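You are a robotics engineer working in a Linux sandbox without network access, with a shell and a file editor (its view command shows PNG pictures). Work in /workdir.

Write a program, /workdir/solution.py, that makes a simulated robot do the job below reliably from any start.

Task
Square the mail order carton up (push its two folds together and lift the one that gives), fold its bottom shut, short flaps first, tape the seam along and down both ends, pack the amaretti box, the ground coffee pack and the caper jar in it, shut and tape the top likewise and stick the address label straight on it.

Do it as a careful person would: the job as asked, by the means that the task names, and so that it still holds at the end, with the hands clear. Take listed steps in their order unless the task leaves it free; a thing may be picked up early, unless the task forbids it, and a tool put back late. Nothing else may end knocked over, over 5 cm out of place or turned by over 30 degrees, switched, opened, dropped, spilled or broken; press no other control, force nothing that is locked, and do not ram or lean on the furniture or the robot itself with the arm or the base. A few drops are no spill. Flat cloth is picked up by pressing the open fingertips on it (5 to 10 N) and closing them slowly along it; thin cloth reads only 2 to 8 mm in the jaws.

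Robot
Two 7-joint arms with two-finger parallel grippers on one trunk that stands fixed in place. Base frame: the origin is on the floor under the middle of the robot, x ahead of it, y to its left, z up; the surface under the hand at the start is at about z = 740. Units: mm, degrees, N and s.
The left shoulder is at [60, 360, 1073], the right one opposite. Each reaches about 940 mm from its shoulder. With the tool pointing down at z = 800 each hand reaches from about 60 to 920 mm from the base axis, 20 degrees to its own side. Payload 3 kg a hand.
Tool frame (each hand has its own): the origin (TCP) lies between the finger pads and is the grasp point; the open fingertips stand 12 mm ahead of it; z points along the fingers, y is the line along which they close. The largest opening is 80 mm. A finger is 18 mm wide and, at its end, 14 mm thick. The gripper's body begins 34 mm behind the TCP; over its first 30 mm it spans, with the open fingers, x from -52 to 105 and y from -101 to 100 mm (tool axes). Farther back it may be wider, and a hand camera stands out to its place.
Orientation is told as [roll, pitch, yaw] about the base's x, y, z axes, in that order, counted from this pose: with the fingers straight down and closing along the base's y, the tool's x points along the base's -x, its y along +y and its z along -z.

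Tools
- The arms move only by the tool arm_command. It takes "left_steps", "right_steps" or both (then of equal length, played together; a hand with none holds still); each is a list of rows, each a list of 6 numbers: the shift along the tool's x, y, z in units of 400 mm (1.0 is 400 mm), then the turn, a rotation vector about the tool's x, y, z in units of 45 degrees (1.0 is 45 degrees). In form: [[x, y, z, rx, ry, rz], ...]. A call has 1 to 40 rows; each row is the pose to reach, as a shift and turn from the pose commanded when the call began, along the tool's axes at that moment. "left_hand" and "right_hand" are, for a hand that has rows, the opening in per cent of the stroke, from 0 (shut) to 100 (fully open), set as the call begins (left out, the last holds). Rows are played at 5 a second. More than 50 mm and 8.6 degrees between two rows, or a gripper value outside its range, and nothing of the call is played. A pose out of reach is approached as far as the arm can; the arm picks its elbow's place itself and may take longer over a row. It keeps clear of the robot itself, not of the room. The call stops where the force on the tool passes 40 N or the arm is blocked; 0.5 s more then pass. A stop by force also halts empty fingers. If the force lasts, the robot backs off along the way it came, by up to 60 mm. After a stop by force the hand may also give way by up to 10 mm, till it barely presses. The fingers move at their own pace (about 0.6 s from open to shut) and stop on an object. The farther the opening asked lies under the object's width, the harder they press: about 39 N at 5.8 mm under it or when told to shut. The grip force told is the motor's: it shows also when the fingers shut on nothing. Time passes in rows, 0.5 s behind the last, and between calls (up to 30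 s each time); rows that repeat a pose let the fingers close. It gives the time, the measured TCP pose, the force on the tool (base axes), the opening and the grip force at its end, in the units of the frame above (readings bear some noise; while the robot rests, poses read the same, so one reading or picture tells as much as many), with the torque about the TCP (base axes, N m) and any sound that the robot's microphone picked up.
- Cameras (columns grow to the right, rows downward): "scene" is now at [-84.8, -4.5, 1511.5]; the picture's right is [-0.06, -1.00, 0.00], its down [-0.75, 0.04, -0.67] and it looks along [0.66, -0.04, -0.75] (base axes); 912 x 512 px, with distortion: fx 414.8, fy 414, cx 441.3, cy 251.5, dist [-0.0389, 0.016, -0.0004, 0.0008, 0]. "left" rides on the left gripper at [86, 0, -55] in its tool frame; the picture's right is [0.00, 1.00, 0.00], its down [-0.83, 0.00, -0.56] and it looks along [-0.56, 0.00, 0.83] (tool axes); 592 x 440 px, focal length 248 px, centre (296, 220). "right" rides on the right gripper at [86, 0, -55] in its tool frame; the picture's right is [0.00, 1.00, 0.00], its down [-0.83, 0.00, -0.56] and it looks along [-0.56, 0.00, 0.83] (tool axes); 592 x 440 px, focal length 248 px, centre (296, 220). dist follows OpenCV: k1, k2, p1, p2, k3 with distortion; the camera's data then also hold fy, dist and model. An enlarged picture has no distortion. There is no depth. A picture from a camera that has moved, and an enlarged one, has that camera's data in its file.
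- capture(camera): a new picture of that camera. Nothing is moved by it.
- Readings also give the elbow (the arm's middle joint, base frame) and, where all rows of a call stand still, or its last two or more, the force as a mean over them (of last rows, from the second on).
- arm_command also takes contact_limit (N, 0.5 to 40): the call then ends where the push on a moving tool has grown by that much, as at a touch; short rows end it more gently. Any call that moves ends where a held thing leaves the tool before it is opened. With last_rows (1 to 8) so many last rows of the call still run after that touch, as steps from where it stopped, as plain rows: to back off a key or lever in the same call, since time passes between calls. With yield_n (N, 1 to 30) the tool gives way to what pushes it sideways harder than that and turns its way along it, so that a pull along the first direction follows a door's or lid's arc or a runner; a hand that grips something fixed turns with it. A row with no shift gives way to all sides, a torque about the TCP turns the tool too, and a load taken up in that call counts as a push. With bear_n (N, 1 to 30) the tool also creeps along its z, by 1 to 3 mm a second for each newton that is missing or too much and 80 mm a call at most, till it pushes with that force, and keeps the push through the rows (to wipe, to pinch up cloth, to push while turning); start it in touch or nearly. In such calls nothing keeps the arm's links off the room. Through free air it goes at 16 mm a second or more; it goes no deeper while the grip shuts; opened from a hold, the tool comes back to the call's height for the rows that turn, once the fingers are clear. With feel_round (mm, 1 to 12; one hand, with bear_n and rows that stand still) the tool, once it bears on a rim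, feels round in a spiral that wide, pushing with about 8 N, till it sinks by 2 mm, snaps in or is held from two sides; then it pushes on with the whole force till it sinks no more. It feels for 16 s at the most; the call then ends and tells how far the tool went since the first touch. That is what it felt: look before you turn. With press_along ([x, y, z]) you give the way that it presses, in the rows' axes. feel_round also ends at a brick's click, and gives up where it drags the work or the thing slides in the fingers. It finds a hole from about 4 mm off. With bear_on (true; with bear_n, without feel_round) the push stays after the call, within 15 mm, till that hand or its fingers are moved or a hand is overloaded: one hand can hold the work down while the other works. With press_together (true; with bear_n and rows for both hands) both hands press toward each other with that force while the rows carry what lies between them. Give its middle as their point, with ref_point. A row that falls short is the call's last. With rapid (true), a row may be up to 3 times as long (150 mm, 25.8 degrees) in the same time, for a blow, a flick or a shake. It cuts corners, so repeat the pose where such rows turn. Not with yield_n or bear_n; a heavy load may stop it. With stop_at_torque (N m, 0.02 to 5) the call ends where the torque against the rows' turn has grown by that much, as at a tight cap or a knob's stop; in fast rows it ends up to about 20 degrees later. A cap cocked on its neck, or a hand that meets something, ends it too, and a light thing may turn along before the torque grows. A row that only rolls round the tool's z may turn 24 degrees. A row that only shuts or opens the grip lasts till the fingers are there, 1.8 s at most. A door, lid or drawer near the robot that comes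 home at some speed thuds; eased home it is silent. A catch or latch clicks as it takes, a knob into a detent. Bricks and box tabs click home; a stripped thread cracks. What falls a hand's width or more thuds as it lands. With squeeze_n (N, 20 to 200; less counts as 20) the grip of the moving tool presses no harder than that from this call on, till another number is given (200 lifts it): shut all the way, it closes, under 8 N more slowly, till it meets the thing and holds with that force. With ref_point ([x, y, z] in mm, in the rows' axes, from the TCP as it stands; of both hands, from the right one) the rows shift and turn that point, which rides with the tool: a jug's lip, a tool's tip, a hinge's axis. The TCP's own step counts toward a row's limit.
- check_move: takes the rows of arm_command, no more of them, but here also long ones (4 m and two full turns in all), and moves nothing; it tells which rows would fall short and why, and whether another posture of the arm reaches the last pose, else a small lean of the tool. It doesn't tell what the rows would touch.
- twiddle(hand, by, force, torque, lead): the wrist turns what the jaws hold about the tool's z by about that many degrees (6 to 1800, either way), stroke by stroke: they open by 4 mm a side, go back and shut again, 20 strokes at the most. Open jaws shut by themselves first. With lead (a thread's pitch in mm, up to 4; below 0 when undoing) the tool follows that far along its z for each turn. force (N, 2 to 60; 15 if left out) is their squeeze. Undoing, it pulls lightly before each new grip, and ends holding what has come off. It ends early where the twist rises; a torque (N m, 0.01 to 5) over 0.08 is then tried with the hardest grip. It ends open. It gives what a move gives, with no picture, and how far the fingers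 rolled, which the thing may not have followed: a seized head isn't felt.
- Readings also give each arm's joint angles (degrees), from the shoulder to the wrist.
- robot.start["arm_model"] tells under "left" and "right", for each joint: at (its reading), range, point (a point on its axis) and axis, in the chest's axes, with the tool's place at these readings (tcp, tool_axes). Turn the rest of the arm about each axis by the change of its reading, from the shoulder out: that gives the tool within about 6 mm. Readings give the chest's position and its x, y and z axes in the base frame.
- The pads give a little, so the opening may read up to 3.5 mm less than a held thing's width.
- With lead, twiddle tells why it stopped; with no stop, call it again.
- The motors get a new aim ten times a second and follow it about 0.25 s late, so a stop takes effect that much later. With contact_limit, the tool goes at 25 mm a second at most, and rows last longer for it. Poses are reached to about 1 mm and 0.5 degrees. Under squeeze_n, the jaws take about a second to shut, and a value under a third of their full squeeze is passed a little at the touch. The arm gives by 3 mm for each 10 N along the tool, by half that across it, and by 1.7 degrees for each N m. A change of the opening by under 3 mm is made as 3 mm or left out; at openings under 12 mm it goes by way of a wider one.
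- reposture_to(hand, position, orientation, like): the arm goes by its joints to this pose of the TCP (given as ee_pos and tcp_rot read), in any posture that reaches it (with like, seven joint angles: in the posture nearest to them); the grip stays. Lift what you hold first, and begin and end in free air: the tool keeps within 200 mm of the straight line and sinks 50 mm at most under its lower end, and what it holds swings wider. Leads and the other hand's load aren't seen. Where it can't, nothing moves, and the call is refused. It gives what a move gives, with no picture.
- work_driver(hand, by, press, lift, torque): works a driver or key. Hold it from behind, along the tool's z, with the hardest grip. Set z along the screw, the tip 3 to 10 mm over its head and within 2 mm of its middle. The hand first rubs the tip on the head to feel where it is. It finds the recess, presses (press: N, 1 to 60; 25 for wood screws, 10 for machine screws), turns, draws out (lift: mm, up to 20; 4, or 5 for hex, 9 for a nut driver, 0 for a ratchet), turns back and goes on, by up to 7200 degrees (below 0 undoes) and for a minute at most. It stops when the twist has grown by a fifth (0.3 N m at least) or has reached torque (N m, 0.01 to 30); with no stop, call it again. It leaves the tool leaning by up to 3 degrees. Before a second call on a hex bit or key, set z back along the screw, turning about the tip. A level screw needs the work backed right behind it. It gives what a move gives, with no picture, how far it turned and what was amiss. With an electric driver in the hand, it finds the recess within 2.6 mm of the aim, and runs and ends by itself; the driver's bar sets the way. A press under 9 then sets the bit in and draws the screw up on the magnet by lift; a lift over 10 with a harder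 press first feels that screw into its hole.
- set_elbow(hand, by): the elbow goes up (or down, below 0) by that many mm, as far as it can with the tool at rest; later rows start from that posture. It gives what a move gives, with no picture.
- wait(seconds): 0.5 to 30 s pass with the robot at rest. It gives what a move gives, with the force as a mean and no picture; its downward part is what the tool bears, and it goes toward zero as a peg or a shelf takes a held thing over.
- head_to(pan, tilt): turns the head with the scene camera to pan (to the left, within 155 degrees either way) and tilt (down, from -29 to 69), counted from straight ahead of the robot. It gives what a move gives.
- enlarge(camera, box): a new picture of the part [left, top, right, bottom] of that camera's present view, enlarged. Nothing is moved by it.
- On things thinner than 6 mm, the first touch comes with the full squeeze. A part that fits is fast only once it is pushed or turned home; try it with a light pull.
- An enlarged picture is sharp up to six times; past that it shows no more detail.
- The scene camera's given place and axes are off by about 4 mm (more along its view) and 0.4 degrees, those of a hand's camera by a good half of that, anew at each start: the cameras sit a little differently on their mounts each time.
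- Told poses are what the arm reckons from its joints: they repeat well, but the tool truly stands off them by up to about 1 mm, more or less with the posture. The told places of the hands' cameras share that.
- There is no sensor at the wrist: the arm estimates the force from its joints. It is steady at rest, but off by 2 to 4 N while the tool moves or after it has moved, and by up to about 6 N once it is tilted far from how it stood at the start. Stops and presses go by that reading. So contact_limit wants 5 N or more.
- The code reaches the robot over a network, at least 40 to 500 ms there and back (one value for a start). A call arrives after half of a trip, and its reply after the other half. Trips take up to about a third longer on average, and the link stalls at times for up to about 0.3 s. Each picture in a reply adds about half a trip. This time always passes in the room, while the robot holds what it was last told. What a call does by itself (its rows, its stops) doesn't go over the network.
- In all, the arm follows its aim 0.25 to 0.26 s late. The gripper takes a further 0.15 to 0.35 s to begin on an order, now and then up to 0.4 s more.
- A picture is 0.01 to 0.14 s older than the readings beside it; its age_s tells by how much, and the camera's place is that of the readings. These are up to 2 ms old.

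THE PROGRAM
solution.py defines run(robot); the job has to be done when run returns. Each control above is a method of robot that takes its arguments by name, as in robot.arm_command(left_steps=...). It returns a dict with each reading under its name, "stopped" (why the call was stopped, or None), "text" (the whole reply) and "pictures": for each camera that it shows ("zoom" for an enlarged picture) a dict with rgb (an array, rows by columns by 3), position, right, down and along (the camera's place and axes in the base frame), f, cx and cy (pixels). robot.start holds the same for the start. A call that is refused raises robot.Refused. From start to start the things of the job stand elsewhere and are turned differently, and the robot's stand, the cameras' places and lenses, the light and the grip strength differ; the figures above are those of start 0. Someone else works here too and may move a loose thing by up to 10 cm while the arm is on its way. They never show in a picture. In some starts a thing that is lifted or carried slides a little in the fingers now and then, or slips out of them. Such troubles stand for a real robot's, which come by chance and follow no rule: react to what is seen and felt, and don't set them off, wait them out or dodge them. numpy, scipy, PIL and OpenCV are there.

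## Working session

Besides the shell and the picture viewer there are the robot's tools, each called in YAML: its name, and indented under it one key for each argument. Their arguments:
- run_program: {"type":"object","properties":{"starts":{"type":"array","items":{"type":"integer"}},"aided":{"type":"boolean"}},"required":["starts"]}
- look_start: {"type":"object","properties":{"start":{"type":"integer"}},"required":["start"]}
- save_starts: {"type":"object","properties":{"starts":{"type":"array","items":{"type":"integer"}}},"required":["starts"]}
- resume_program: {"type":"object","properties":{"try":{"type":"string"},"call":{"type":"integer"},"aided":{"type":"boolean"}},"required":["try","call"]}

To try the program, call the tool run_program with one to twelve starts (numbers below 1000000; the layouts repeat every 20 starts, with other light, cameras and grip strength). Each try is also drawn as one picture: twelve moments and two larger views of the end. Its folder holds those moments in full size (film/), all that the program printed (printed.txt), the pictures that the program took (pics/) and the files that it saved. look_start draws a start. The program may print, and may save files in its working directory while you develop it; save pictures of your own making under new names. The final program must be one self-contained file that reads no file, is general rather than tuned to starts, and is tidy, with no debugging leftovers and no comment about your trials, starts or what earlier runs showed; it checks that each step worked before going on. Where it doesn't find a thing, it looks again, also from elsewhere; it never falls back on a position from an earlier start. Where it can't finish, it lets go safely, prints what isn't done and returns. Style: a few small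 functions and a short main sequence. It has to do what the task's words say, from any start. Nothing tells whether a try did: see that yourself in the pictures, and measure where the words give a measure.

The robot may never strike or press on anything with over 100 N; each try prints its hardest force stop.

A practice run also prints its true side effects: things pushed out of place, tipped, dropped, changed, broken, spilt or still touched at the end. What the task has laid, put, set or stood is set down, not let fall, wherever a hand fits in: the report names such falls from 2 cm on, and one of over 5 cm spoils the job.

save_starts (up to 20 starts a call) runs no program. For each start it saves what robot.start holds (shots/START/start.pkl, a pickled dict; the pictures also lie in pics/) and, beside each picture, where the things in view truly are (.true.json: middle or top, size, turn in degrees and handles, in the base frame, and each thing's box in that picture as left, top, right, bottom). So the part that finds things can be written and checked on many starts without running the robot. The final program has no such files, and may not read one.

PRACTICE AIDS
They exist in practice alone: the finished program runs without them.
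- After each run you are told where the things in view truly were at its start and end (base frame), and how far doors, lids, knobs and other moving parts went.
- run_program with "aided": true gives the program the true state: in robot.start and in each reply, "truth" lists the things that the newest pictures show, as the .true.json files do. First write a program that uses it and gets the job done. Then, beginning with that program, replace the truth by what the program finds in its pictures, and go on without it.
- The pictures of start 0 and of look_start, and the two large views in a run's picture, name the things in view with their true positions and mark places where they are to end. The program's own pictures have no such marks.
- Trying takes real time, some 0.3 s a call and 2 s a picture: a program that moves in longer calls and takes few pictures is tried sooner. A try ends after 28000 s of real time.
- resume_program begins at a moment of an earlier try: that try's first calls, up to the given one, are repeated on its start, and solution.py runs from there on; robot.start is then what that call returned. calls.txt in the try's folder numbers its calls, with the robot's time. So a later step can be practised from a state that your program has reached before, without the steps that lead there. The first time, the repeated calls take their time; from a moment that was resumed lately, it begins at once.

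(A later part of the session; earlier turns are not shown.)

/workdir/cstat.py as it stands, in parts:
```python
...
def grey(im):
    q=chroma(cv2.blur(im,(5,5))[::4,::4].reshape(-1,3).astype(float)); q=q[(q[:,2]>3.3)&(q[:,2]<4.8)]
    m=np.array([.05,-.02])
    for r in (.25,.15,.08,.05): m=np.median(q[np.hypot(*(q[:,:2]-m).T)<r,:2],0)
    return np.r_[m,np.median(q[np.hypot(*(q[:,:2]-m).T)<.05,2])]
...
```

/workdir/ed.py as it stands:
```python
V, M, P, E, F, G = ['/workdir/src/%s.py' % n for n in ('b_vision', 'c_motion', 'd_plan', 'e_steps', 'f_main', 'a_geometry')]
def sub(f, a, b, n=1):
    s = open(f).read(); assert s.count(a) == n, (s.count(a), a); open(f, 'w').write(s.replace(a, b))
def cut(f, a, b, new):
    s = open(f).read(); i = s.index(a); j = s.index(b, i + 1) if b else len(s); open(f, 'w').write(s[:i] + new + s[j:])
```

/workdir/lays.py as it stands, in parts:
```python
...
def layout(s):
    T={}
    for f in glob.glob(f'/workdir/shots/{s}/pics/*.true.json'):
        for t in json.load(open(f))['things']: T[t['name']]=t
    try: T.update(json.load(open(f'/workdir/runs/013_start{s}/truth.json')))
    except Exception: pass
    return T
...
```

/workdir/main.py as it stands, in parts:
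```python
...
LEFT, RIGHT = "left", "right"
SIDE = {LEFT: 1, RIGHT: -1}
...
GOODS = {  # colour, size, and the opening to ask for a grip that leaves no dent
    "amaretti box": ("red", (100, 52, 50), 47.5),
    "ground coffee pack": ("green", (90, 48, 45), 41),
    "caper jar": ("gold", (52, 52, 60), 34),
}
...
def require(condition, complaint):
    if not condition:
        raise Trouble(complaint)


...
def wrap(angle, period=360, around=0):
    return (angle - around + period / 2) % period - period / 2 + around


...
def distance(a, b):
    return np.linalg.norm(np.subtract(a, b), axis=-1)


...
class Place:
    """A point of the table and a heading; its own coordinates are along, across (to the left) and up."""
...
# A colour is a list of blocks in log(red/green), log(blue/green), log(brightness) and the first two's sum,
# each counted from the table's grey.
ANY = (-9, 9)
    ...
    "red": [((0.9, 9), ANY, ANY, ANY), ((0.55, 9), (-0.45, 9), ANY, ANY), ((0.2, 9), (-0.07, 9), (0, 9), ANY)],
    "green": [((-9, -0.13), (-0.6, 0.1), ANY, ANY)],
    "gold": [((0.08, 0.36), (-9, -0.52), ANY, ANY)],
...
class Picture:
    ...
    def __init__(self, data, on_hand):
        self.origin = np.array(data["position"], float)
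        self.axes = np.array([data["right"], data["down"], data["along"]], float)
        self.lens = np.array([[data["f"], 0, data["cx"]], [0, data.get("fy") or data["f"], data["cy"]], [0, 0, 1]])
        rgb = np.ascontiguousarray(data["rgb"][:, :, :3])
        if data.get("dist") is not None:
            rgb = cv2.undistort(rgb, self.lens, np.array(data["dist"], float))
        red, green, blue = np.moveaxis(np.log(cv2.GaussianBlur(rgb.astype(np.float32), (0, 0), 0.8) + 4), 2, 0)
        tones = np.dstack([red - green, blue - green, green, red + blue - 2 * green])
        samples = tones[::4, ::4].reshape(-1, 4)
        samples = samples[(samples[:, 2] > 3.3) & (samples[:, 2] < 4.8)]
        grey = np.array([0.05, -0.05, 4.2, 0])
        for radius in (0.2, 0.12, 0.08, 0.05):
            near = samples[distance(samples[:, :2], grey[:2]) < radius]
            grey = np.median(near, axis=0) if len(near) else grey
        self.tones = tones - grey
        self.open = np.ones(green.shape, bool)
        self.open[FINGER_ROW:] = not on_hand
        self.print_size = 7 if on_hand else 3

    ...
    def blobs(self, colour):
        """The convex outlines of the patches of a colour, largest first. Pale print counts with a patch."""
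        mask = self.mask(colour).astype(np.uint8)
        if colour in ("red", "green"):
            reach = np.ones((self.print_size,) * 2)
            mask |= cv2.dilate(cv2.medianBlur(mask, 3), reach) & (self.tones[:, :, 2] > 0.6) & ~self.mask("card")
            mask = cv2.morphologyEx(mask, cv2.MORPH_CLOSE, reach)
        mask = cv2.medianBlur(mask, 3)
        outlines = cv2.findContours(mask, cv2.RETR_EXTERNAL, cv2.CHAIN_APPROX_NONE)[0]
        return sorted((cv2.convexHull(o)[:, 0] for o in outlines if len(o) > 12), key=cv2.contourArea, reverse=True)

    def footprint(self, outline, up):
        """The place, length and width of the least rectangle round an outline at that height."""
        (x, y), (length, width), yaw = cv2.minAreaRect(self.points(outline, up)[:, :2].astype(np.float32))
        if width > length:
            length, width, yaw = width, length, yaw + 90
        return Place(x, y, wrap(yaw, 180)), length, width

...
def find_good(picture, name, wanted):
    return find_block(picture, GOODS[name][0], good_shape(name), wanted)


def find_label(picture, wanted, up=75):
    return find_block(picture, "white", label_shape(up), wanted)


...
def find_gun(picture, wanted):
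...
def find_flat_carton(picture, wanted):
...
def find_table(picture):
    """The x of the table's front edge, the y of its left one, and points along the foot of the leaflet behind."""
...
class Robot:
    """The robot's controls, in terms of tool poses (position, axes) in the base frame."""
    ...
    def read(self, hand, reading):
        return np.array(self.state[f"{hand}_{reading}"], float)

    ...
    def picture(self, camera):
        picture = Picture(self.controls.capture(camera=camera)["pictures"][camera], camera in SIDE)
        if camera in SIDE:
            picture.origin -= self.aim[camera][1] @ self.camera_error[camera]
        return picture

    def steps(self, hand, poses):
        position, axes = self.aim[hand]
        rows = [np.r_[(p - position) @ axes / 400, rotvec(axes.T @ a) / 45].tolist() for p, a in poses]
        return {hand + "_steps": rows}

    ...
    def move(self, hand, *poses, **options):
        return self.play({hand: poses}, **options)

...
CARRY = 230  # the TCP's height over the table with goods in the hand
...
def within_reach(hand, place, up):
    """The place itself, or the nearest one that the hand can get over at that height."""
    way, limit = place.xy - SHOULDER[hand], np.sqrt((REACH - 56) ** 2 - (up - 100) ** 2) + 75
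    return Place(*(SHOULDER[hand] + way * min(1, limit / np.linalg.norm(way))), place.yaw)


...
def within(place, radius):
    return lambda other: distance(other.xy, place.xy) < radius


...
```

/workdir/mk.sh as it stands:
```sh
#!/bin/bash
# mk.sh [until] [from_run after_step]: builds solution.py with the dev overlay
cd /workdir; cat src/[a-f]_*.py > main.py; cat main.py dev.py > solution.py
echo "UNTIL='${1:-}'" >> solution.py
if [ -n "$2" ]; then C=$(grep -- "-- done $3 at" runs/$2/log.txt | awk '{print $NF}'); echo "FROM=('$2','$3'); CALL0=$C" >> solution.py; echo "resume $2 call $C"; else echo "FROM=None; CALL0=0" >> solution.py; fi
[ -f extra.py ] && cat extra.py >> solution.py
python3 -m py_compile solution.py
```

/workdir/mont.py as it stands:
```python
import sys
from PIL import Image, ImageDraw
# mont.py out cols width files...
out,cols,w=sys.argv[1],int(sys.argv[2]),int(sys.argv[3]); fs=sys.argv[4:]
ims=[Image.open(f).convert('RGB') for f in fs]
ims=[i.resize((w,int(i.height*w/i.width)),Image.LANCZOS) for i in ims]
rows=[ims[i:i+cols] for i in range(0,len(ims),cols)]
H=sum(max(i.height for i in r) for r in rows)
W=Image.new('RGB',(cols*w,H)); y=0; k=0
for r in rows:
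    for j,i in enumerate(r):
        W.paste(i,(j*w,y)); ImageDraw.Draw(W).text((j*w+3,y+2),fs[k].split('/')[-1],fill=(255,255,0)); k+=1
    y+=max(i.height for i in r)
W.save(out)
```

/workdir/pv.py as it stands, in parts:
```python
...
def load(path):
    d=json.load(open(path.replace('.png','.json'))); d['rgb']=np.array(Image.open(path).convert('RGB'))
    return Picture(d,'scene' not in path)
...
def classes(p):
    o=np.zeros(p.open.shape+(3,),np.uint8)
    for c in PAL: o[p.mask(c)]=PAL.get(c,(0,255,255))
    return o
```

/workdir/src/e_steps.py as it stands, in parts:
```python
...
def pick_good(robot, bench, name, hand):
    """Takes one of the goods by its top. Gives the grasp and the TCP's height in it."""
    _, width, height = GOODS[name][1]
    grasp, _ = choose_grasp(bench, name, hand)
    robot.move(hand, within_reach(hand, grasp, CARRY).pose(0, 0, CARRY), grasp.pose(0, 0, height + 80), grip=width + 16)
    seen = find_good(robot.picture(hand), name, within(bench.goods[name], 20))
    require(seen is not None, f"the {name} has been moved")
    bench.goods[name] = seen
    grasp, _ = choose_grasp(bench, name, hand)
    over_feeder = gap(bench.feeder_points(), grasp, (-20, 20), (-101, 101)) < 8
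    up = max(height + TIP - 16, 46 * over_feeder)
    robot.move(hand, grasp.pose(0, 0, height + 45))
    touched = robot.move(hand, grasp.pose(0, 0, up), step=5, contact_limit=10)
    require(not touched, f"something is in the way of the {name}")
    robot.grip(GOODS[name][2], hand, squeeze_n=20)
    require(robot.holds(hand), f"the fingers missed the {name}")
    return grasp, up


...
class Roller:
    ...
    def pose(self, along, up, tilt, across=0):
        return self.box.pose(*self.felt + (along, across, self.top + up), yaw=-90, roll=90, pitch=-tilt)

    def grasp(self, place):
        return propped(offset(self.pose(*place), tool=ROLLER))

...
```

```bash
cd /workdir; grep -n -B4 "TROUBLE" runs/088_start41/log.txt | cut -c1-330 | head -24; echo; grep -B6 "TROUBLE" runs/088_start82/log.txt | cut -c1-200 | head -16; echo; grep -B5 -A1 "TROUBLE" runs/088_start68/log.txt | cut -c1-300; head -30 runs/088_start77/log.txt | cut -c1-120 | grep -v "^\[.*\] rest"
```

```text
467-[351] fold_top:1060 t=741 l p[ 470.8 -194.8  817. ] r[  0   0 -76] F[-1.1  0.9  6.6] T[27 11 14] o0.0 g13 e1243  
468-[352] get_under:1056 t=744 r p[ 522.8 -405.9  878.3] r[  0 -40 104] F[ 1.3 -1.7  0.9] T[-20  12  38] o79.7 g0 e1272  
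469-[353] fold_top:1062 t=750 r p[ 491.5 -283.7  899.4] r[  0 -40 104] F[ 1.8 -1.1  4.8] T[-15  19  34] o79.4 g0 e1304  
470-[354] fold_top:1063 t=753 l p[ 467.  -179.   917.1] r[  0   0 -76] F[-0.4 -2.3 -0.5] T[ 25   0 -10] o0.0 g12 e1298  
471:!! TROUBLE <run_path>.OutOfReach: a pose is out of reach
--
481-[364] picture right bbf=90 btf=5 bw=92 fbf=90 ftf=-52 lbf=89 ltf=59 lw=87 rtf=86 rw=87 C[ 478.  -220.5  797. ] yaw 14.3 
482-   saw carton (467.2 -196.2 14.0) [ 89.7  76.8 -14. ]  match 0.96
483-[365] stroke_short_flaps:985 t=781 l p[580.  -10.5 989.5] r[  0 -18 -76] F[-0.6 -1.  -0.8] T[ -6 -15  15] o80.0 g0 e1351 | r p[ 354.8 -382.9  990.2] r[  0 -18 104] F[ 1.4 -0.8  0.7] T[10 25 20] o79.7 g0 e1333  
484-[366] stroke_short_flaps:986 t=786 l p[ 643.8 -145.1  901.7] r[  0 -18 -76] F[ 0.3 -2.5 -0.2] T[22 16 -7] o80.0 g0 e1231 | r p[ 291.1 -247.6  922.5] r[  0 -18 104] F[ 0.4 -1.5  0.3] T[10  6 13] o79.7 g0 e1070  
485:!! TROUBLE <run_path>.OutOfReach: a pose is out of reach
--
495-[376] picture right bbf=90 btf=5 bw=92 fbf=90 ftf=-52 lbf=89 ltf=59 lw=87 rtf=86 rw=87 C[ 478.  -220.5  797. ] yaw 14.3 
496-   saw carton (467.2 -193.2 14.0) [ 90.   76.8 -15.7]  match 0.96
497-[377] stroke_short_flaps:985 t=814 l p[580.2  -6.4 989. ] r[  0 -18 -76] F[-0.5 -2.2 -0.3] T[20 -5  3] o80.0 g0 e1354 | r p[ 355.1 -379.2  988.4] r[  0 -18 104] F[ 0.8 -0.4 -0.7] T[ 5 22 23] o79.7 g0 e1334  
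498-[378] stroke_short_flaps:986 t=818 l p[ 643.8 -142.1  901.7] r[  0 -18 -76] F[-0.3 -2.3 -0.2] T[21 15 -3] o80.0 g0 e1237 | r p[ 290.6 -245.4  920.7] r[  0 -18 104] F[ 0.2 -1.5  0.5] T[ 5 -7  8] o79.7 g0 e1063  
499:!! TROUBLE <run_path>.OutOfReach: a pose is out of reach
--
509-[388] picture right bbf=90 btf=5 bw=92 fbf=90 ftf=-52 lbf=89 ltf=59 lw=87 rtf=86 rw=87 C[ 478.  -220.5  797. ] yaw 14.3 
510-   saw carton (467.0 -193.0 14.1) [ 89.1  67.2 -15.7]  match 0.96
511-[389] stroke_short_flaps:985 t=845 l p[579.2  -6.6 989.1] r[  0 -18 -76] F[-0.5 -1.6  0.6] T[ 21 -11  -1] o80.0 g0 e1357 | r p[ 354.  -380.6  988.5] r[  0 -18 104] F[1.3 0.4 0.4] T[-12  25  18] o79.7 g0 e1331  
512-[390] stroke_short_flaps:986 t=849 l p[ 644.1 -140.8  921.2] r[  0 -18 -76] F[ 0.4 -0.7  0.6] T[-2 -3  0] o80.0 g0 e1251 | r p[ 291.1 -254.7  921.1] r[  0 -18 104] F[ 1.2 -1.4  0.3] T[5 5 8] o79.7 g0 e1059  
513:!! TROUBLE <run_path>.OutOfReach: a pose is out of reach

[28] rest:493 t=62 r p[ 450.4 -559.9 1099.7] r[0 0 0] F[ 0.5  0.7 -1.7] T[ 6 11  1] o79.9 g0 e1396 [ -8 -21 -18 136  -7  65 -21] 
[29] search:578 t=66 l p[713.3  99.5 990.3] r[  0   0 -20] F[ 0.  -0.1  0.2] T[-2  5  2] o62.5 g0 e1299  
[30] picture left fbf=0 ftf=0 lbf=0 ltf=0 lw=2 rbf=0 I[650.0, -157.0, 818.0] -109.0 
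   saw ground coffee pack (705.9 98.6 -85.5)  err 0.9 -0.4 0.5 match 0.96
[31] pick_good:755 t=69 l p[707.8  80.8 866.1] r[  0   0 -85] F[-0.8 -0.8  1.1] T[20 -3 -1] o62.5 g0 e1252  
[32] picture left bbf=0 bw=178 fbf=0 ftf=0 lbf=0 ltf=0 lw=2 rbf=0 I[650.0, -157.0, 818.0] -109.0 
!! TROUBLE <run_path>.Trouble: the ground coffee pack has been moved
--
[39] rest:493 t=85 r p[ 449.4 -560.2 1099.8] r[0 0 0] F[0.1 0.1 0. ] T[ 1  3 -7] o79.9 g0 e1395 [ -8 -21 -18 136  -7  65 -21] 
[40] search:578 t=89 l p[706.3  98.9 990.1] r[  0   0 -20] F[ 1.  -1.1  1. ] T[20  9 10] o74.5 g0 e1302  
[41] picture left fbf=0 ftf=0 lbf=0 ltf=0 lw=2 rbf=0 I[650.0, -157.0, 818.0] -109.0 
   saw ground coffee pack (705.1 99.4 -84.7)  err 0.1 0.4 1.3 match 0.96
[42] pick_good:755 t=93 l p[707.   75.6 865.9] r[  0   0 -85] F[-0.1  0.  -1. ] T[ 1 -4  0] o63.5 g0 e1247  
[43] picture left bbf=0 btf=0 bw=178 fbf=0 ftf=0 lbf=0 ltf=0 lw=2 I[650.0, -157.0, 818.0] -109.0 
!! TROUBLE <run_path>.Trouble: the ground coffee pack has been moved
--

[434] picture right btf=90 bw=92 fbf=90 ftf=90 ltf=89 lw=87 rbf=89 rtf=89 rw=87 C[ 642. -191.  797.] yaw 17.1 
   saw label (866.9 104.1 -16.2)  err 37.9 -11.9 -2.2 match 0.67
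[435] peel_label:1443 t=974 r p[756.  135.9 887.3] r[-40   0  74] F[-2.  -1.1  0.4] T[ 28 -44  26] o30.0 g0 e1122  
[436] peel_label:1444 t=977 r p[784.9 124.9 839.5] r[-40   0  74] F[-4.7 -3.8  3.7] T[ 11 -18  34] o29.9 g0 e1031  
[437] peel_label:1445 t=977 r p[785.1 124.8 839.1] r[-40   0  74] F[-5.5 -3.8  4.5] T[11 -9 30] o29.9 g0 e1031  
!! TROUBLE <run_path>.OutOfReach: a pose is out of reach
[438] picture scene bbf=90 btf=90 bw=92 fbf=90 ftf=90 lbf=89 ltf=89 rbf=89 rtf=89 rw=87 
[3] picture scene bbf=0 bw=178 I[518.0, -243.0, 818.0] -71.0 
[6] picture scene bbf=0 bw=178 I[518.0, -243.0, 818.0] -71.0 
[9] picture scene bbf=0 bw=178 I[518.0, -243.0, 818.0] -71.0 
!! TROUBLE <run_path>.Trouble: not all the things of the job are to be seen
[10] picture scene bbf=0 bw=178 I[518.0, -243.0, 818.0] -71.0 
[11] let_go:504 t=12 l p[ 450.5  419.8 1099.7] r[0 0 0] F[-0.8  0.3  0.3] T[ -3 -21   6] o79.9 g0 e1389  
[12] let_go:505 t=14 l p[ 449.7  419.9 1159.4] r[0 0 0] F[-1.1  0.1 -0.9] T[ -1 -21 -16] o79.9 g0 e1387  
[13] let_go:504 t=16 r p[ 449.5 -560.2 1099.3] r[0 0 0] F[-0.7  0.2 -0.5] T[ 3 -5 -5] o79.9 g0 e1396  
[14] let_go:505 t=18 r p[ 450.1 -559.9 1160.5] r[0 0 0] F[-0.9  0.8 -1. ] T[ -7   0 -20] o79.9 g0 e1395  
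[19] picture scene bbf=0 bw=178 I[518.0, -243.0, 818.0] -71.0 
[20] search:578 t=24 r p[ 570.8 -299.4 1109.8] r[0 0 0] F[-0.4 -0.7  0.7] T[18  8 -1] o79.9 g0 e1397  
[21] picture right bbf=0 btf=0 bw=178 fbf=0 ftf=0 lbf=0 ltf=0 lw=2 I[518.0, -243.0, 818.0] -71.0 
   saw flat carton (590.5 -297.5 108.7)  err 1.1 0.4 -0.3 match 0.98
[22] search:578 t=30 r p[ 600.3 -297.8 1109.2] r[   0    0 -180] F[0.  0.6 0.1] T[-1  4 -7] o79.9 g0 e1391  
[23] picture right bbf=0 btf=0 bw=178 fbf=0 ftf=0 lbf=0 ltf=0 lw=2 I[518.0, -243.0, 818.0] -71.0 
   saw flat carton (588.9 -300.8 109.0)  err -0.5 -2.9 0.0 match 0.98
   shows red 1.00 (10)
camera error [-0.8  1.7  0. ] front 418.0
== make_room
[24] search:578 t=37 r p[ 579.5 -299.2 1110.1] r[0 0 0] F[ 1.5  0.2 -1.1] T[  8  23 -13] o79.9 g0 e1396  
[25] picture right bbf=0 btf=0 bw=178 fbf=0 ftf=0 lbf=0 ltf=0 lw=2 I[518.0, -243.0, 818.0] -71.0 
   saw flat carton (588.8 -299.1 108.8)  err -0.6 -1.1 -0.2 match 0.98
[27] search:578 t=43 l p[483.7  63.1 989.7] r[  0   0 -20] F[-1.5  1.3  0.6] T[ -7 -18  -5] o79.9 g0 e1388  
```

```bash
cd /workdir && ls runs/088_start82/*.png | head -20; ls runs/088_start77/p00* runs/088_start68/p43*; python3 mont.py v/m.png 2 640 runs/088_start82/p032_left.png runs/088_start77/p003_scene.png runs/088_start68/p434_right.png runs/088_start68/p438_scene.png; cat pv.py
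```

```text
runs/088_start82/film.png
runs/088_start82/p003_scene.png
runs/088_start82/p005_right.png
runs/088_start82/p007_right.png
runs/088_start82/p009_right.png
runs/088_start82/p012_left.png
runs/088_start82/p014_left.png
runs/088_start82/p027_right.png
runs/088_start82/p030_left.png
runs/088_start82/p032_left.png
runs/088_start82/p033_scene.png
runs/088_start82/p041_left.png
runs/088_start82/p043_left.png
runs/088_start82/p044_scene.png
runs/088_start82/p052_left.png
runs/088_start82/p054_left.png
runs/088_start82/p055_scene.png
runs/088_start82/p063_left.png
runs/088_start82/p065_left.png
runs/088_start82/p066_scene.png
runs/088_start68/p430_right.json
runs/088_start68/p430_right.png
runs/088_start68/p432_right.json
runs/088_start68/p432_right.png
runs/088_start68/p434_right.json
runs/088_start68/p434_right.png
runs/088_start68/p438_scene.json
runs/088_start68/p438_scene.png
runs/088_start77/p003_scene.json
runs/088_start77/p003_scene.png
runs/088_start77/p006_scene.json
runs/088_start77/p006_scene.png
runs/088_start77/p009_scene.json
runs/088_start77/p009_scene.png
import json,glob,sys
from PIL import Image
exec(''.join(open(f'/workdir/src/{f}.py').read() for f in ('a_geometry','b_vision','c_motion','d_plan','e_steps')))
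np.set_printoptions(precision=2,suppress=True,linewidth=200)
def load(path):
    d=json.load(open(path.replace('.png','.json'))); d['rgb']=np.array(Image.open(path).convert('RGB'))
    return Picture(d,'scene' not in path)
PAL={'card':(200,160,90),'red':(255,0,0),'green':(0,200,0),'gold':(255,255,0),'white':(255,255,255),'table':(70,70,90),'tape':(255,120,0)}
def classes(p):
    o=np.zeros(p.open.shape+(3,),np.uint8)
    for c in PAL: o[p.mask(c)]=PAL.get(c,(0,255,255))
    return o
```

View /workdir/v/m.png

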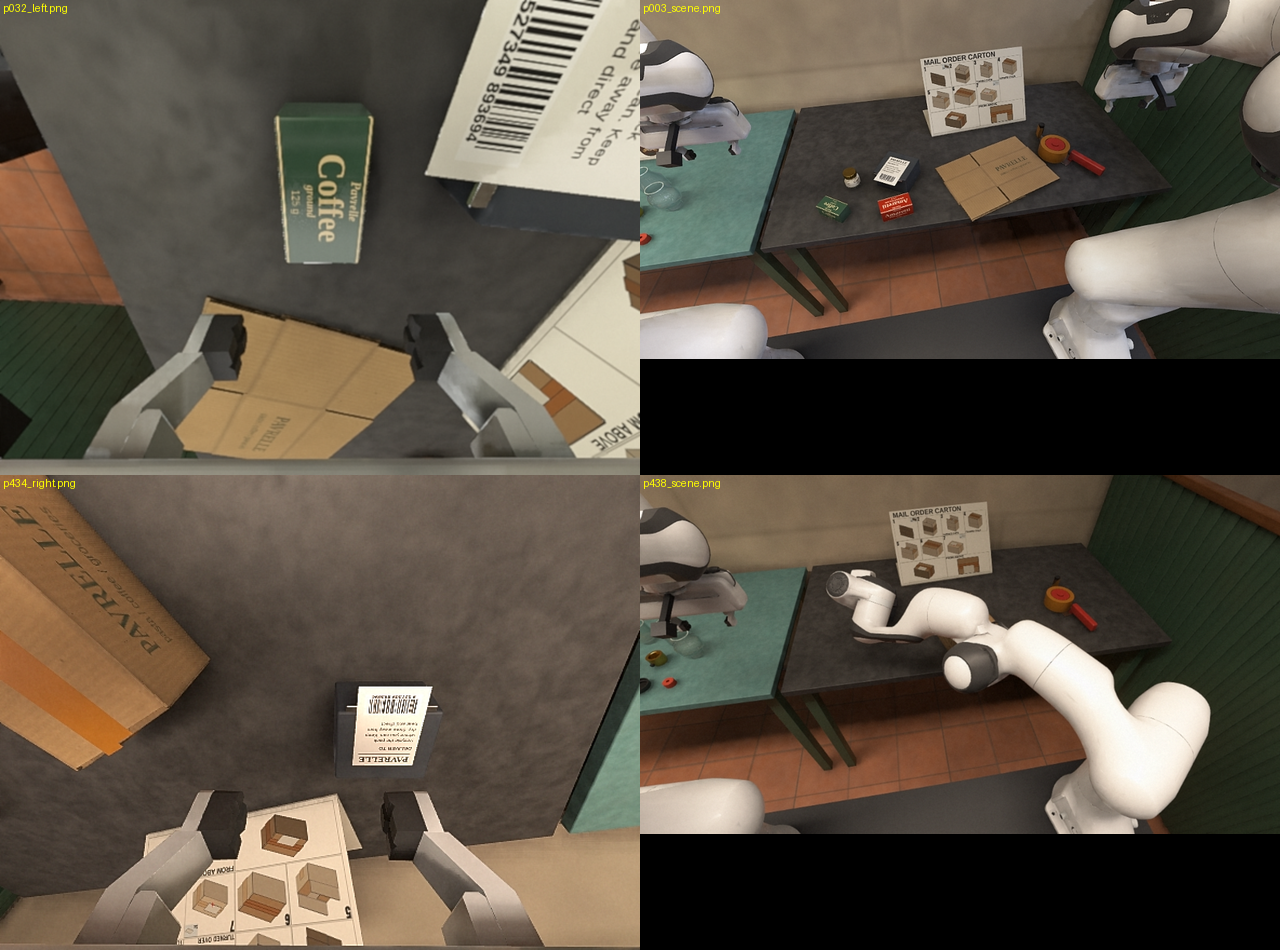

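```bash
cd /workdir && cat > t10.py <<'E'
from pv import *
fs=['runs/088_start82/p032_left.png','runs/088_start77/p003_scene.png','runs/088_start68/p434_right.png','runs/088_start77/p019_scene.png']
for i,f in enumerate(fs):
    p=load(f); Image.fromarray(classes(p)).save('v/c%d.png'%i)
p=load(fs[0])
for y in range(100,245,12): print(y,p.tones[y,268].round(2),p.tones[y,330].round(2))
p=load(fs[2])
for o in p.blobs('white')[:6]: print(cv2.boundingRect(o),p.footprint(o,75))
print(find_label(p,within(Place(829,116),200)))
p=load(fs[1])
for o in p.blobs('card')[:4]: print(cv2.boundingRect(o),p.footprint(o,8))
E
python3 t10.py; python3 mont.py v/m.png 2 640 v/c0.png v/c1.png v/c2.png v/c3.png; sed -n '/== stick_label/,$p' runs/088_start68/log.txt | cut -c1-150 | head -14;  grep "saw label" runs/088*/log.txt runs/084*/log.txt | cut -c1-120
```

```text
100 [-0.19 -0.11 -0.1  -0.3 ] [-0.19 -0.1  -0.07 -0.29]
112 [-0.26 -0.16  0.1  -0.42] [-0.32 -0.19  0.02 -0.51]
124 [-0.27 -0.15  0.04 -0.42] [-0.3  -0.17  0.01 -0.47]
136 [-0.29 -0.16  0.02 -0.46] [-0.3  -0.17  0.02 -0.46]
148 [-0.35 -0.2  -0.05 -0.55] [-0.37 -0.21 -0.02 -0.58]
160 [-0.33 -0.18 -0.03 -0.51] [-0.34 -0.2  -0.03 -0.54]
172 [-0.25 -0.12  0.09 -0.36] [ 0.04 -0.24  0.57 -0.19]
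184 [-0.1  -0.09  0.33 -0.19] [-0.07 -0.11  0.39 -0.18]
196 [-0.06 -0.05  0.51 -0.11] [-0.02 -0.08  0.64 -0.1 ]
208 [-0.11 -0.    0.5  -0.11] [-0.1  -0.03  0.46 -0.13]
220 [-0.09 -0.01  0.53 -0.1 ] [-0.04 -0.05  0.63 -0.09]
232 [-0.06 -0.04  0.58 -0.1 ] [ 0.   -0.06  0.83 -0.05]
244 [-0.02 -0.02  0.12 -0.04] [ 0.02 -0.04  0.12 -0.02]
(159, 297, 177, 139) (Place(x=1206.513916015625, y=-213.36123657226562, yaw=-12.58746337890625), 641.8785400390625, 502.2362365722656)
(385, 296, 98, 105) (Place(x=1183.960205078125, y=223.72254943847656, yaw=18.166709899902344), 484.5359802246094, 103.96565246582031)
(326, 214, 62, 55) (Place(x=840.6690063476562, y=109.80390930175781, yaw=-13.840660095214844), 90.33482360839844, 78.4104995727539)
(133, 330, 26, 24) (Place(x=976.9917602539062, y=-302.1783142089844, yaw=-57.08382797241211), 106.96046447753906, 25.36329460144043)
(361, 204, 21, 17) (Place(x=796.9481201171875, y=131.40618896484375, yaw=76.01414489746094), 25.538894653320312, 22.555660247802734)
(341, 204, 19, 17) (Place(x=790.8777465820312, y=106.90666198730469, yaw=-15.814842224121094), 22.922283172607422, 19.40243911743164)
Place(x=np.float64(864.6690063476562), y=np.float64(102.80390930175781), yaw=np.float64(-16.24066009521485))
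(421, 178, 194, 137) (Place(x=607.7489013671875, y=-375.80670166015625, yaw=-70.28640174865723), 544.6591186523438, 269.7542724609375)
(231, 360, 63, 89) (Place(x=273.7825927734375, y=273.3912658691406, yaw=36.78874206542969), 222.6027374267578, 42.59328079223633)
(185, 388, 75, 67) (Place(x=250.85052490234375, y=326.5466003417969, yaw=44.47872543334961), 180.19149780273438, 41.12479019165039)
(436, 160, 29, 22) (Place(x=910.5987548828125, y=-214.70736694335938, yaw=-28.59341049194336), 94.67131805419922, 88.06983184814453)
== stick_label
[429] label_on_carton:1484 t=962 r p[ 629.8 -156.4 1068.2] r[ 0  0 17] F[-0.7  0.7 -1. ] T[ 26 -21  10] o52.0 g0 e1365  
[430] picture right btf=90 bw=92 fbf=90 ftf=90 lbf=89 ltf=89 lw=87 rbf=89 rtf=89 rw=87 C[ 642. -191.  797.] yaw 17.1 
[431] search:578 t=964 r p[ 588.6 -208.2 1134.7] r[ 0  0 18] F[-1.6 -1.4  0.5] T[30  0 19] o52.0 g0 e1390  
[432] picture right bbf=90 btf=90 bw=92 fbf=90 ftf=90 lbf=89 ltf=89 lw=87 rtf=89 rw=87 C[ 642. -191.  797.] yaw 17.1 
   saw carton (640.8 -191.2 17.2) [92.4 90.  79.3]  match 0.98
[433] search:578 t=967 r p[ 705.3   65.  1008.7] r[  0   0 -14] F[-2.9 -1.4 -1.1] T[ 44 -40   0] o52.0 g0 e1205  
[434] picture right btf=90 bw=92 fbf=90 ftf=90 ltf=89 lw=87 rbf=89 rtf=89 rw=87 C[ 642. -191.  797.] yaw 17.1 
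   saw label (866.9 104.1 -16.2)  err 37.9 -11.9 -2.2 match 0.67
[435] peel_label:1443 t=974 r p[756.  135.9 887.3] r[-40   0  74] F[-2.  -1.1  0.4] T[ 28 -44  26] o30.0 g0 e1122  
[436] peel_label:1444 t=977 r p[784.9 124.9 839.5] r[-40   0  74] F[-4.7 -3.8  3.7] T[ 11 -18  34] o29.9 g0 e1031  
[437] peel_label:1445 t=977 r p[785.1 124.8 839.1] r[-40   0  74] F[-5.5 -3.8  4.5] T[11 -9 30] o29.9 g0 e1031  
!! TROUBLE <run_path>.OutOfReach: a pose is out of reach
[438] picture scene bbf=90 btf=90 bw=92 fbf=90 ftf=90 lbf=89 ltf=89 rbf=89 rtf=89 rw=87 
runs/088_start47/log.txt:   saw label (791.4 -22.4 8.2)  err 0.4 -1.4 -0.8 match 0.98
runs/088_start50/log.txt:   saw label (674.1 140.2 33.0)  err 1.1 1.2 0.0 match 0.99
runs/088_start54/log.txt:   saw label (636.8 88.3 0.6)  err -1.2 0.3 0.6 match 0.97
runs/088_start55/log.txt:   saw label (786.0 9.0 7.1)  err -1.0 -2.0 0.1 match 0.99
runs/088_start64/log.txt:   saw label (674.3 28.5 -22.1)  err -0.7 -0.5 -0.1 match 0.99
runs/088_start68/log.txt:   saw label (866.9 104.1 -16.2)  err 37.9 -11.9 -2.2 match 0.67
runs/088_start68/log.txt:   saw label (836.2 113.1 -11.7)  err 6.2 -2.9 2.3 match 0.89
runs/088_start71/log.txt:   saw label (898.5 -59.0 2.5)  err 2.5 -0.0 0.5 match 0.97
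runs/088_start77/log.txt:   saw label (602.2 63.9 -29.6)  err 0.2 -0.1 0.4 match 0.99
runs/088_start78/log.txt:   saw label (790.7 -12.5 25.2)  err 1.7 0.5 0.2 match 1.00
runs/088_start79/log.txt:   saw label (733.8 -3.5 -19.6)  err 0.8 0.5 0.4 match 0.98
runs/084_start32/log.txt:   saw label (795.4 15.1 -22.7)  err 3.4 -0.9 0.3 match 0.98
runs/084_start33/log.txt:   saw label (750.1 91.1 -16.3)  err -0.9 0.1 0.7 match 0.98
runs/084_start34/log.txt:   saw label (638.6 86.3 0.1)  err 0.6 -1.7 0.1 match 0.99
runs/084_start40/log.txt:   saw label (726.3 44.2 -10.2)  err 1.3 0.2 -0.2 match 0.98
runs/084_start44/log.txt:   saw label (676.2 28.8 -22.0)  err 1.2 0.8 -0.0 match 0.98
runs/084_start46/log.txt:   saw label (754.9 38.1 -6.4)  err -0.1 -0.9 -0.4 match 0.98
runs/084_start48/log.txt:   saw label (828.7 117.3 -13.7)  err -0.3 1.3 0.3 match 0.99
runs/084_start57/log.txt:   saw label (600.4 65.4 -29.6)  err -1.6 1.4 0.4 match 0.97
runs/084_start59/log.txt:   saw label (734.4 -5.3 -19.1)  err 1.4 -1.3 0.9 match 0.92
runs/084_start62/log.txt:   saw label (804.1 166.8 -2.5)  err 1.1 0.8 -0.5 match 0.98
```

View /workdir/v/m.png

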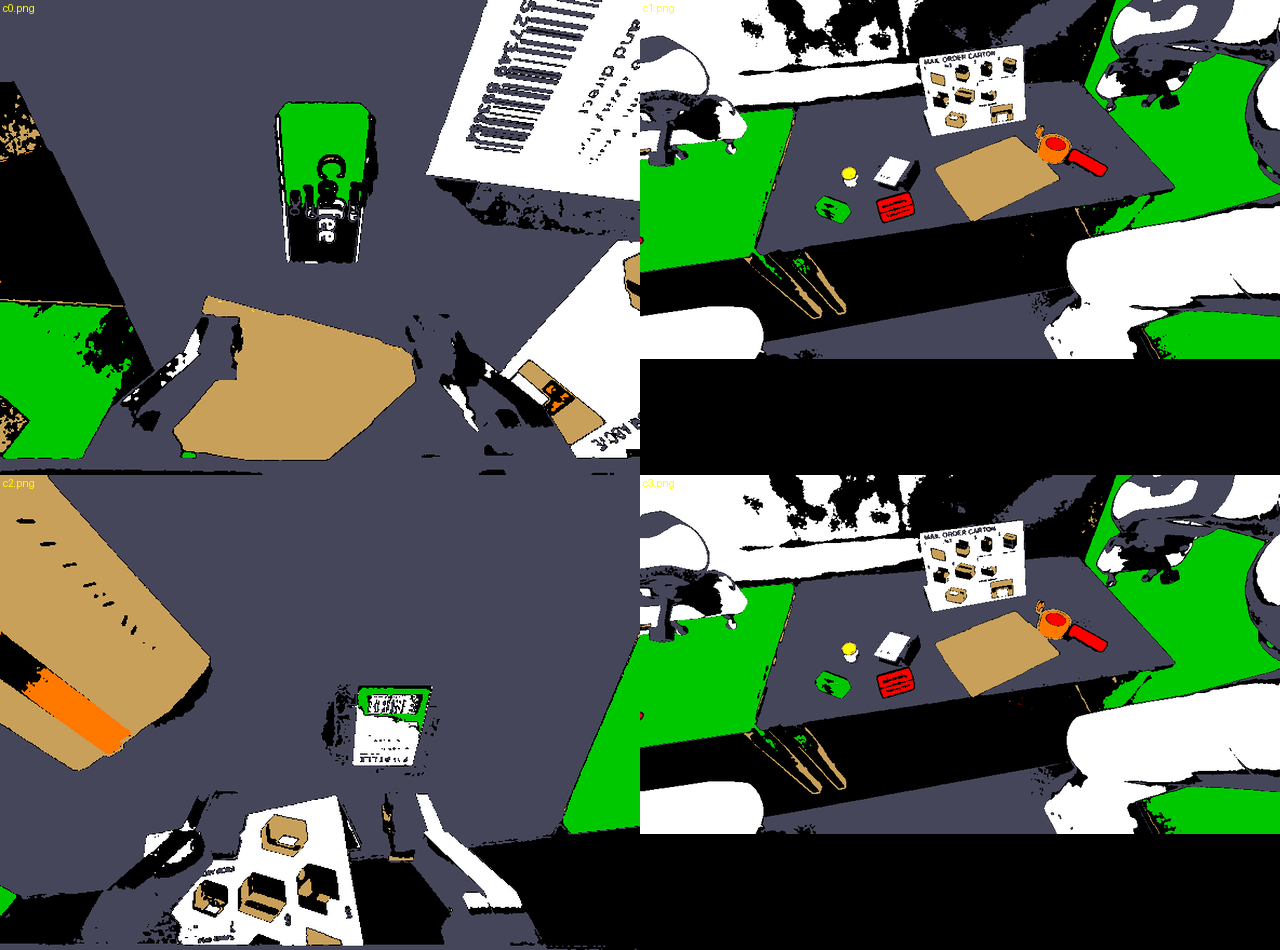

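```bash
cd /workdir && cat > tgoods.py <<'E'
from pv import *
import re,pickle,os
def cases(prefixes):
    out=[]
    for d in sorted(sum((glob.glob('runs/%s_*'%p) for p in prefixes),[])):
        try: T=json.load(open(d+'/truth.json')); L=open(d+'/log.txt').read().split('\n')
        except Exception: continue
        last=None
        for i,l in enumerate(L):
            m=re.match(r'\[(\d+)\] picture (left|right)',l)
            if not m: continue
            n=m.group(1); f='%s/p%03d_%s.png'%(d,int(n),m.group(2)); s=re.match(r'\s+saw (.*?) \(',L[i+1])
            if s and s.group(1) in GOODS: last=name=s.group(1); kind='far'
            elif s and s.group(1)=='label': name='address label'; kind='label'
            elif 'pick_good' in L[i-1]: name=last; kind='near'
            elif 'label_on_carton' in L[i-1]: name='address label'; kind='on'
            else: continue
            t=T.get(n,{}).get(name)
            if t and (kind!='on' or t['centre'][2]>840): out.append((f,name,kind,t))
    return out
def ev(c):
    f,name,kind,t=c; p=load(f); q=Place(*t['centre'][:2],t['yaw'])
    r=find_good(p,name,within(q,60)) if name in GOODS else find_label(p,within(q,100),116 if kind=='on' else 75)
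    return None if r is None else (distance(r.xy,q.xy),0 if name=='caper jar' else abs(wrap(r.yaw-q.yaw,90)))
if __name__=='__main__':
    from multiprocessing import Pool
    C=cases(sys.argv[1:] or ['073','074','084','088'])
    with Pool(2) as P: R=P.map(ev,C)
    for key in sorted({c[1:3] for c in C}):
        v=[r for c,r in zip(C,R) if c[1:3]==key]; ok=np.array([r for r in v if r])
        print(key,len(v),'none',sum(r is None for r in v),'err 50/90/100',np.percentile(ok[:,0],[50,90,100]).round(1),'yaw',np.percentile(ok[:,1],[50,90,100]).round(1))
    for c,r in zip(C,R):
        if r is None or r[0]>5 or r[1]>4: print(c[0][5:],c[1][:6],c[2],r and np.round(r,1),c[3]['centre'],c[3]['tilt'])
E
time python3 tgoods.py; python3 - <<'E'
from pv import *
p=load('runs/088_start68/p434_right.png'); im=np.array(Image.open('runs/088_start68/p434_right.png'))
for y in range(196,270,8): print(y,p.tones[y,334].round(2),im[y,334],p.tones[y,388].round(2),im[y,388])
E
```

```text
('address label', 'label') 38 none 0 err 50/90/100 [ 2.5  5.2 38. ] yaw [0.3 0.8 2.3]
('address label', 'on') 36 none 0 err 50/90/100 [2.8 4.6 5.9] yaw [0.3 0.5 0.8]
('amaretti box', 'far') 77 none 0 err 50/90/100 [2.4 3.9 5. ] yaw [0.3 1.  1.6]
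('amaretti box', 'near') 77 none 0 err 50/90/100 [2.1 3.7 5.2] yaw [0.3 0.7 1.7]
('caper jar', 'far') 62 none 0 err 50/90/100 [2.8 4.4 6.8] yaw [0. 0. 0.]
('caper jar', 'near') 61 none 1 err 50/90/100 [3.6 5.2 8.4] yaw [0. 0. 0.]
('ground coffee pack', 'far') 76 none 0 err 50/90/100 [2.3 4.  5.1] yaw [0.4 1.2 1.7]
('ground coffee pack', 'near') 76 none 5 err 50/90/100 [2.1 3.8 5.5] yaw [0.4 0.8 1.9]
073_start20/p291_left.png caper  near [6.3 0. ] [456.0, 168.0, 770.0] 0
073_start21/p018_right.png caper  far [6.8 0. ] [715.0, -117.0, 770.0] 0
073_start21/p020_right.png caper  near [7.1 0. ] [715.0, -117.0, 770.0] 0
073_start21/p562_right.png addres label [6.  0.1] [597.0, 54.0, 815.0] 0
073_start21/p584_right.png addres on [5.9 0.3] [508.0, -263.0, 855.0] 0
074_start27/p278_left.png ground far [5. 1.] [697.0, 281.0, 762.0] 0
074_start27/p284_left.png ground near [5.5 0.4] [697.0, 281.0, 762.0] 0
074_start37/p460_right.png addres label [5.2 0.4] [602.0, 64.0, 815.0] 0
074_start42/p032_left.png ground near None [705.0, 99.0, 762.0] 0
074_start45/p032_left.png caper  near [6.4 0. ] [554.0, 96.0, 770.0] 0
074_start45/p310_left.png caper  near [5.6 0. ] [465.0, 160.0, 770.0] 0
074_start58/p474_right.png addres label [5.3 0.3] [789.0, -13.0, 815.0] 0
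074_start58/p496_right.png addres on [5.1 0.2] [581.0, -242.0, 855.0] 0
084_start34/p330_left.png caper  far [5.9 0. ] [530.0, -237.0, 774.0] 0
084_start34/p336_left.png caper  far [6.7 0. ] [530.0, -237.0, 774.0] 0
084_start34/p338_left.png caper  near None [530.0, -237.0, 774.0] 0
084_start40/p245_left.png amaret near [5.2 0.1] [576.0, 251.0, 765.0] 0
084_start46/p300_left.png caper  near [5.9 0. ] [698.0, 210.0, 770.0] 0
084_start57/p292_left.png amaret far [5.  0.4] [671.0, 340.0, 765.0] 0
084_start57/p311_left.png ground far [5.1 0.4] [514.0, 263.0, 762.0] 0
084_start57/p354_left.png caper  near [5.2 0. ] [637.0, 212.0, 770.0] 0
088_start47/p483_left.png caper  near [8.4 0. ] [736.0, 101.0, 770.0] 0
088_start68/p434_right.png addres label [38.   2.2] [829.0, 116.0, 815.0] 0
088_start68/p450_right.png addres label [5.7 2.3] [830.0, 116.0, 815.0] 0
088_start82/p032_left.png ground near None [705.0, 99.0, 762.0] 0
088_start82/p043_left.png ground near None [705.0, 99.0, 762.0] 0
088_start82/p054_left.png ground near None [705.0, 99.0, 762.0] 0
088_start82/p065_left.png ground near None [705.0, 99.0, 762.0] 0
196 [-0.13  0.12  0.96 -0.02] [255 255 255] [-0.13  0.12  0.96 -0.02] [255 255 255]
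204 [-0.14  0.05  1.16 -0.09] [255 254 233] [-0.14  0.12  1.16 -0.02] [255 255 253]
212 [-0.13  0.03  1.15 -0.11] [253 250 224] [-0.14  0.11  1.16 -0.03] [255 255 251]
220 [-0.11  0.02  1.13 -0.09] [255 246 219] [-0.14  0.06  1.16 -0.07] [253 252 234]
228 [-0.06  0.01  1.08 -0.05] [255 235 207] [-0.14  0.03  1.16 -0.1 ] [255 255 231]
236 [-0.02  0.    1.03 -0.02] [249 222 194] [-0.13  0.04  1.11 -0.09] [255 255 232]
244 [-0.02  0.    0.99 -0.02] [242 214 187] [-0.09  0.01  0.34 -0.07] [85 77 64]
252 [-0.01 -0.    0.95 -0.01] [233 205 178] [-0.06  0.06 -0.07  0.01] [78 72 67]
260 [-0.02  0.01  0.87 -0.01] [249 223 200] [-0.06  0.08 -0.06  0.02] [79 73 70]
268 [-0.04  0.02  0.8  -0.02] [237 217 195] [-0.06  0.08 -0.07  0.01] [78 72 67]
real	0m14.823s
user	0m25.227s
sys	0m2.267s
```

```bash
cd /workdir && python3 - <<'E'
from ed import *
sub(V,'''    "green": [((-9, -0.13), (-0.6, 0.1), ANY, ANY)],''','''    "green": [((-9, -0.13), (-0.6, 0.1), ANY, ANY), ((-9, -0.05), (-0.2, 0.06), (0.3, 0.72), ANY)],''')
sub(V,'''        self.tones = tones - grey
''','''        self.tones = tones - grey
        self.tones[rgb.min(axis=2) > 215] *= 0, 0, 1, 0  # what is overexposed is white
''')
sub(V,'''        mask = cv2.medianBlur(mask, 3)
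        outlines = cv2.findContours(mask, cv2.RETR_EXTERNAL, cv2.CHAIN_APPROX_NONE)[0]''','''        mask = cv2.medianBlur(mask, 7 if colour == "card" else 3)
        outlines = cv2.findContours(mask, cv2.RETR_EXTERNAL, cv2.CHAIN_APPROX_NONE)[0]''')
sub(V,'''# each counted from the table's grey.''','''# each counted from the table's grey. Red and green have paler blocks for where a lamp glares on them.''')
E
python3 tgoods.py | grep -v "caper  "
cat > tscene.py <<'E'
from pv import *
import pickle
def ev(f):
    p=load(f); front,left,_=find_table(p)
    on=lambda q: front<q.x<front+620 and -1000<q.y<left
    c=find_flat_carton(p,on)
    if c is None: return f,'NO CARTON'
    g={n:find_good(p,n,lambda q:on(q) and q.y>c.y) for n in GOODS}; g['gun']=find_gun(p,lambda q:on(q) and q.y<c.y); g['address label']=find_label(p,on)
    s=int(f.split('start')[1].split('/')[0])%20
    from lays import layout
    T=layout(s); o=''
    for n,q in g.items():
        t=T.get('red tape gun' if n=='gun' else n)
        if q is None: o+=' NO '+n
        elif t and distance(q.xy,t['centre'][:2])>30: o+=' %s off %d'%(n,distance(q.xy,t['centre'][:2]))
    return f,o
if __name__=='__main__':
    from multiprocessing import Pool
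    F=sorted(glob.glob('runs/0[7-9]*/p003_scene.png')+glob.glob('runs/1*/p003_scene.png'))
    with Pool(2) as P: R=P.map(ev,F)
    print(len(R),[r for r in R if r[1]])
E
python3 tscene.py
```

```text
('address label', 'label') 38 none 0 err 50/90/100 [2.5 4.4 6. ] yaw [0.3 0.7 0.9]
('address label', 'on') 36 none 0 err 50/90/100 [2.8 4.6 5.9] yaw [0.3 0.5 0.8]
('amaretti box', 'far') 77 none 0 err 50/90/100 [2.4 3.9 5. ] yaw [0.3 1.  1.6]
('amaretti box', 'near') 77 none 0 err 50/90/100 [2.1 3.7 5.2] yaw [0.3 0.7 1.7]
('caper jar', 'far') 62 none 0 err 50/90/100 [2.8 4.4 6.8] yaw [0. 0. 0.]
('caper jar', 'near') 61 none 1 err 50/90/100 [3.6 5.2 8.4] yaw [0. 0. 0.]
('ground coffee pack', 'far') 76 none 0 err 50/90/100 [2.3 3.9 5.2] yaw [0.5 1.1 1.4]
('ground coffee pack', 'near') 76 none 0 err 50/90/100 [2.  3.7 5.6] yaw [0.4 0.8 1.2]
073_start21/p562_right.png addres label [6.  0.1] [597.0, 54.0, 815.0] 0
073_start21/p584_right.png addres on [5.9 0.3] [508.0, -263.0, 855.0] 0
074_start27/p278_left.png ground far [5.2 0.4] [697.0, 281.0, 762.0] 0
074_start27/p284_left.png ground near [5.6 0.4] [697.0, 281.0, 762.0] 0
074_start37/p460_right.png addres label [5.2 0.4] [602.0, 64.0, 815.0] 0
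074_start58/p474_right.png addres label [5.3 0.3] [789.0, -13.0, 815.0] 0
074_start58/p496_right.png addres on [5.1 0.2] [581.0, -242.0, 855.0] 0
084_start40/p245_left.png amaret near [5.2 0.1] [576.0, 251.0, 765.0] 0
084_start57/p292_left.png amaret far [5.  0.4] [671.0, 340.0, 765.0] 0
084_start59/p260_left.png ground far [5.1 0.2] [667.0, 160.0, 762.0] 0
60 []
```

```bash
cd /workdir && python3 - <<'E'
from ed import *
sub(E,'''    robot.move(hand, within_reach(hand, grasp, CARRY).pose(0, 0, CARRY), grasp.pose(0, 0, height + 80), grip=width + 16)
    seen = find_good(robot.picture(hand), name, within(bench.goods[name], 20))
    require(seen is not None, f"the {name} has been moved")
''','''    above = within_reach(hand, grasp, CARRY).pose(0, 0, CARRY)
    for way_to_look in ([above, grasp.pose(0, 0, height + 80)], [above]):
        robot.move(hand, *way_to_look, grip=width + 16)
        if seen := find_good(robot.picture(hand), name, within(bench.goods[name], 20)):
            break
    require(seen is not None, f"the {name} has been moved")
''')
E
cat > extra.py <<'E'
def run(controls):
    robot = Robot(controls)
    for h in SIDE: print(h, robot.read(h,'joint angles'), robot.read(h,'elbow'), robot.read(h,'ee_pos'))
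    box=Place(479,-228,14)
    P=[box.pose(0,45+10*(z-100)/120,z,yaw=-90) for z in range(100,221,10)]
    print(controls.check_move(**robot.steps(LEFT,P))['text'].split('clock:')[0])
    r=controls.arm_command(**robot.steps(LEFT,P)); print(r['text'])
    controls.capture(camera='scene')
E
./mk.sh; grep -n "^35[0-5]\|^ *35[0-5]" runs/088_start41/calls.txt | cut -c1-200; sed -n '/== fold_top/,$p' runs/088_start41/log.txt | head -8 | cut -c1-250
```

```text
350:350 737.3 s arm_command
351:351 740.7 s arm_command
352:352 743.9 s arm_command
353:353 750.4 s arm_command
354:354 753.4 s arm_command
355:355 753.4 s capture
== fold_top
[342] search:578 t=717 r p[ 423.5 -241.9 1136.5] r[ 0  0 14] F[-0.2 -0.6 -0.1] T[15 -4  6] o39.7 g0 e1385  
[343] picture right bbf=90 btf=-52 bw=92 fbf=90 ftf=-52 lbf=89 ltf=0 lw=87 rtf=-1 rw=87 C[ 479.5 -230.   797. ] yaw 14.0 
   saw carton (479.0 -228.8 14.0) [ 92.4   0.3 -46.9]  match 0.98
[344] stroke_short_flaps:985 t=720 l p[591.1 -43.5 988.9] r[  0 -18 -76] F[ 0.1 -2.1 -0.1] T[7 5 1] o80.0 g0 e1342 | r p[ 366.3 -416.3  988.4] r[  0 -18 104] F[1.6 0.1 0. ] T[ 1  9 12] o79.7 g0 e1341  
[345] stroke_short_flaps:986 t=724 l p[ 656.1 -178.5  901.7] r[  0 -18 -76] F[ 1.  -0.7  0.3] T[-2  8 -5] o80.0 g0 e1209 | r p[ 301.4 -281.6  900.5] r[  0 -18 104] F[ 0.7 -1.  -0.1] T[ 4  0 21] o79.7 g0 e1165  
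[346] stroke_short_flaps:988 t=729 l p[ 592.  -194.7  851. ] r[  0 -18 -76] F[ 0.4 -2.   3.6] T[13 24  8] o79.7 g0 e1221 | r p[ 366.4 -264.7  848.6] r[ -1 -18 104] F[ 1.  -0.3  6.8] T[-22 -14  20] o79.4 g0 e1176  
[347] stroke_short_flaps:989 t=731 l p[ 592.  -194.3  889.8] r[  0 -18 -76] F[ 0.5 -2.5 -0.1] T[24 12 -1] o80.0 g0 e1241 | r p[ 365.3 -265.2  888.5] r[  0 -18 104] F[ 1.4 -1.  -0.9] T[ 7  1 11] o79.7 g0 e1183  
```

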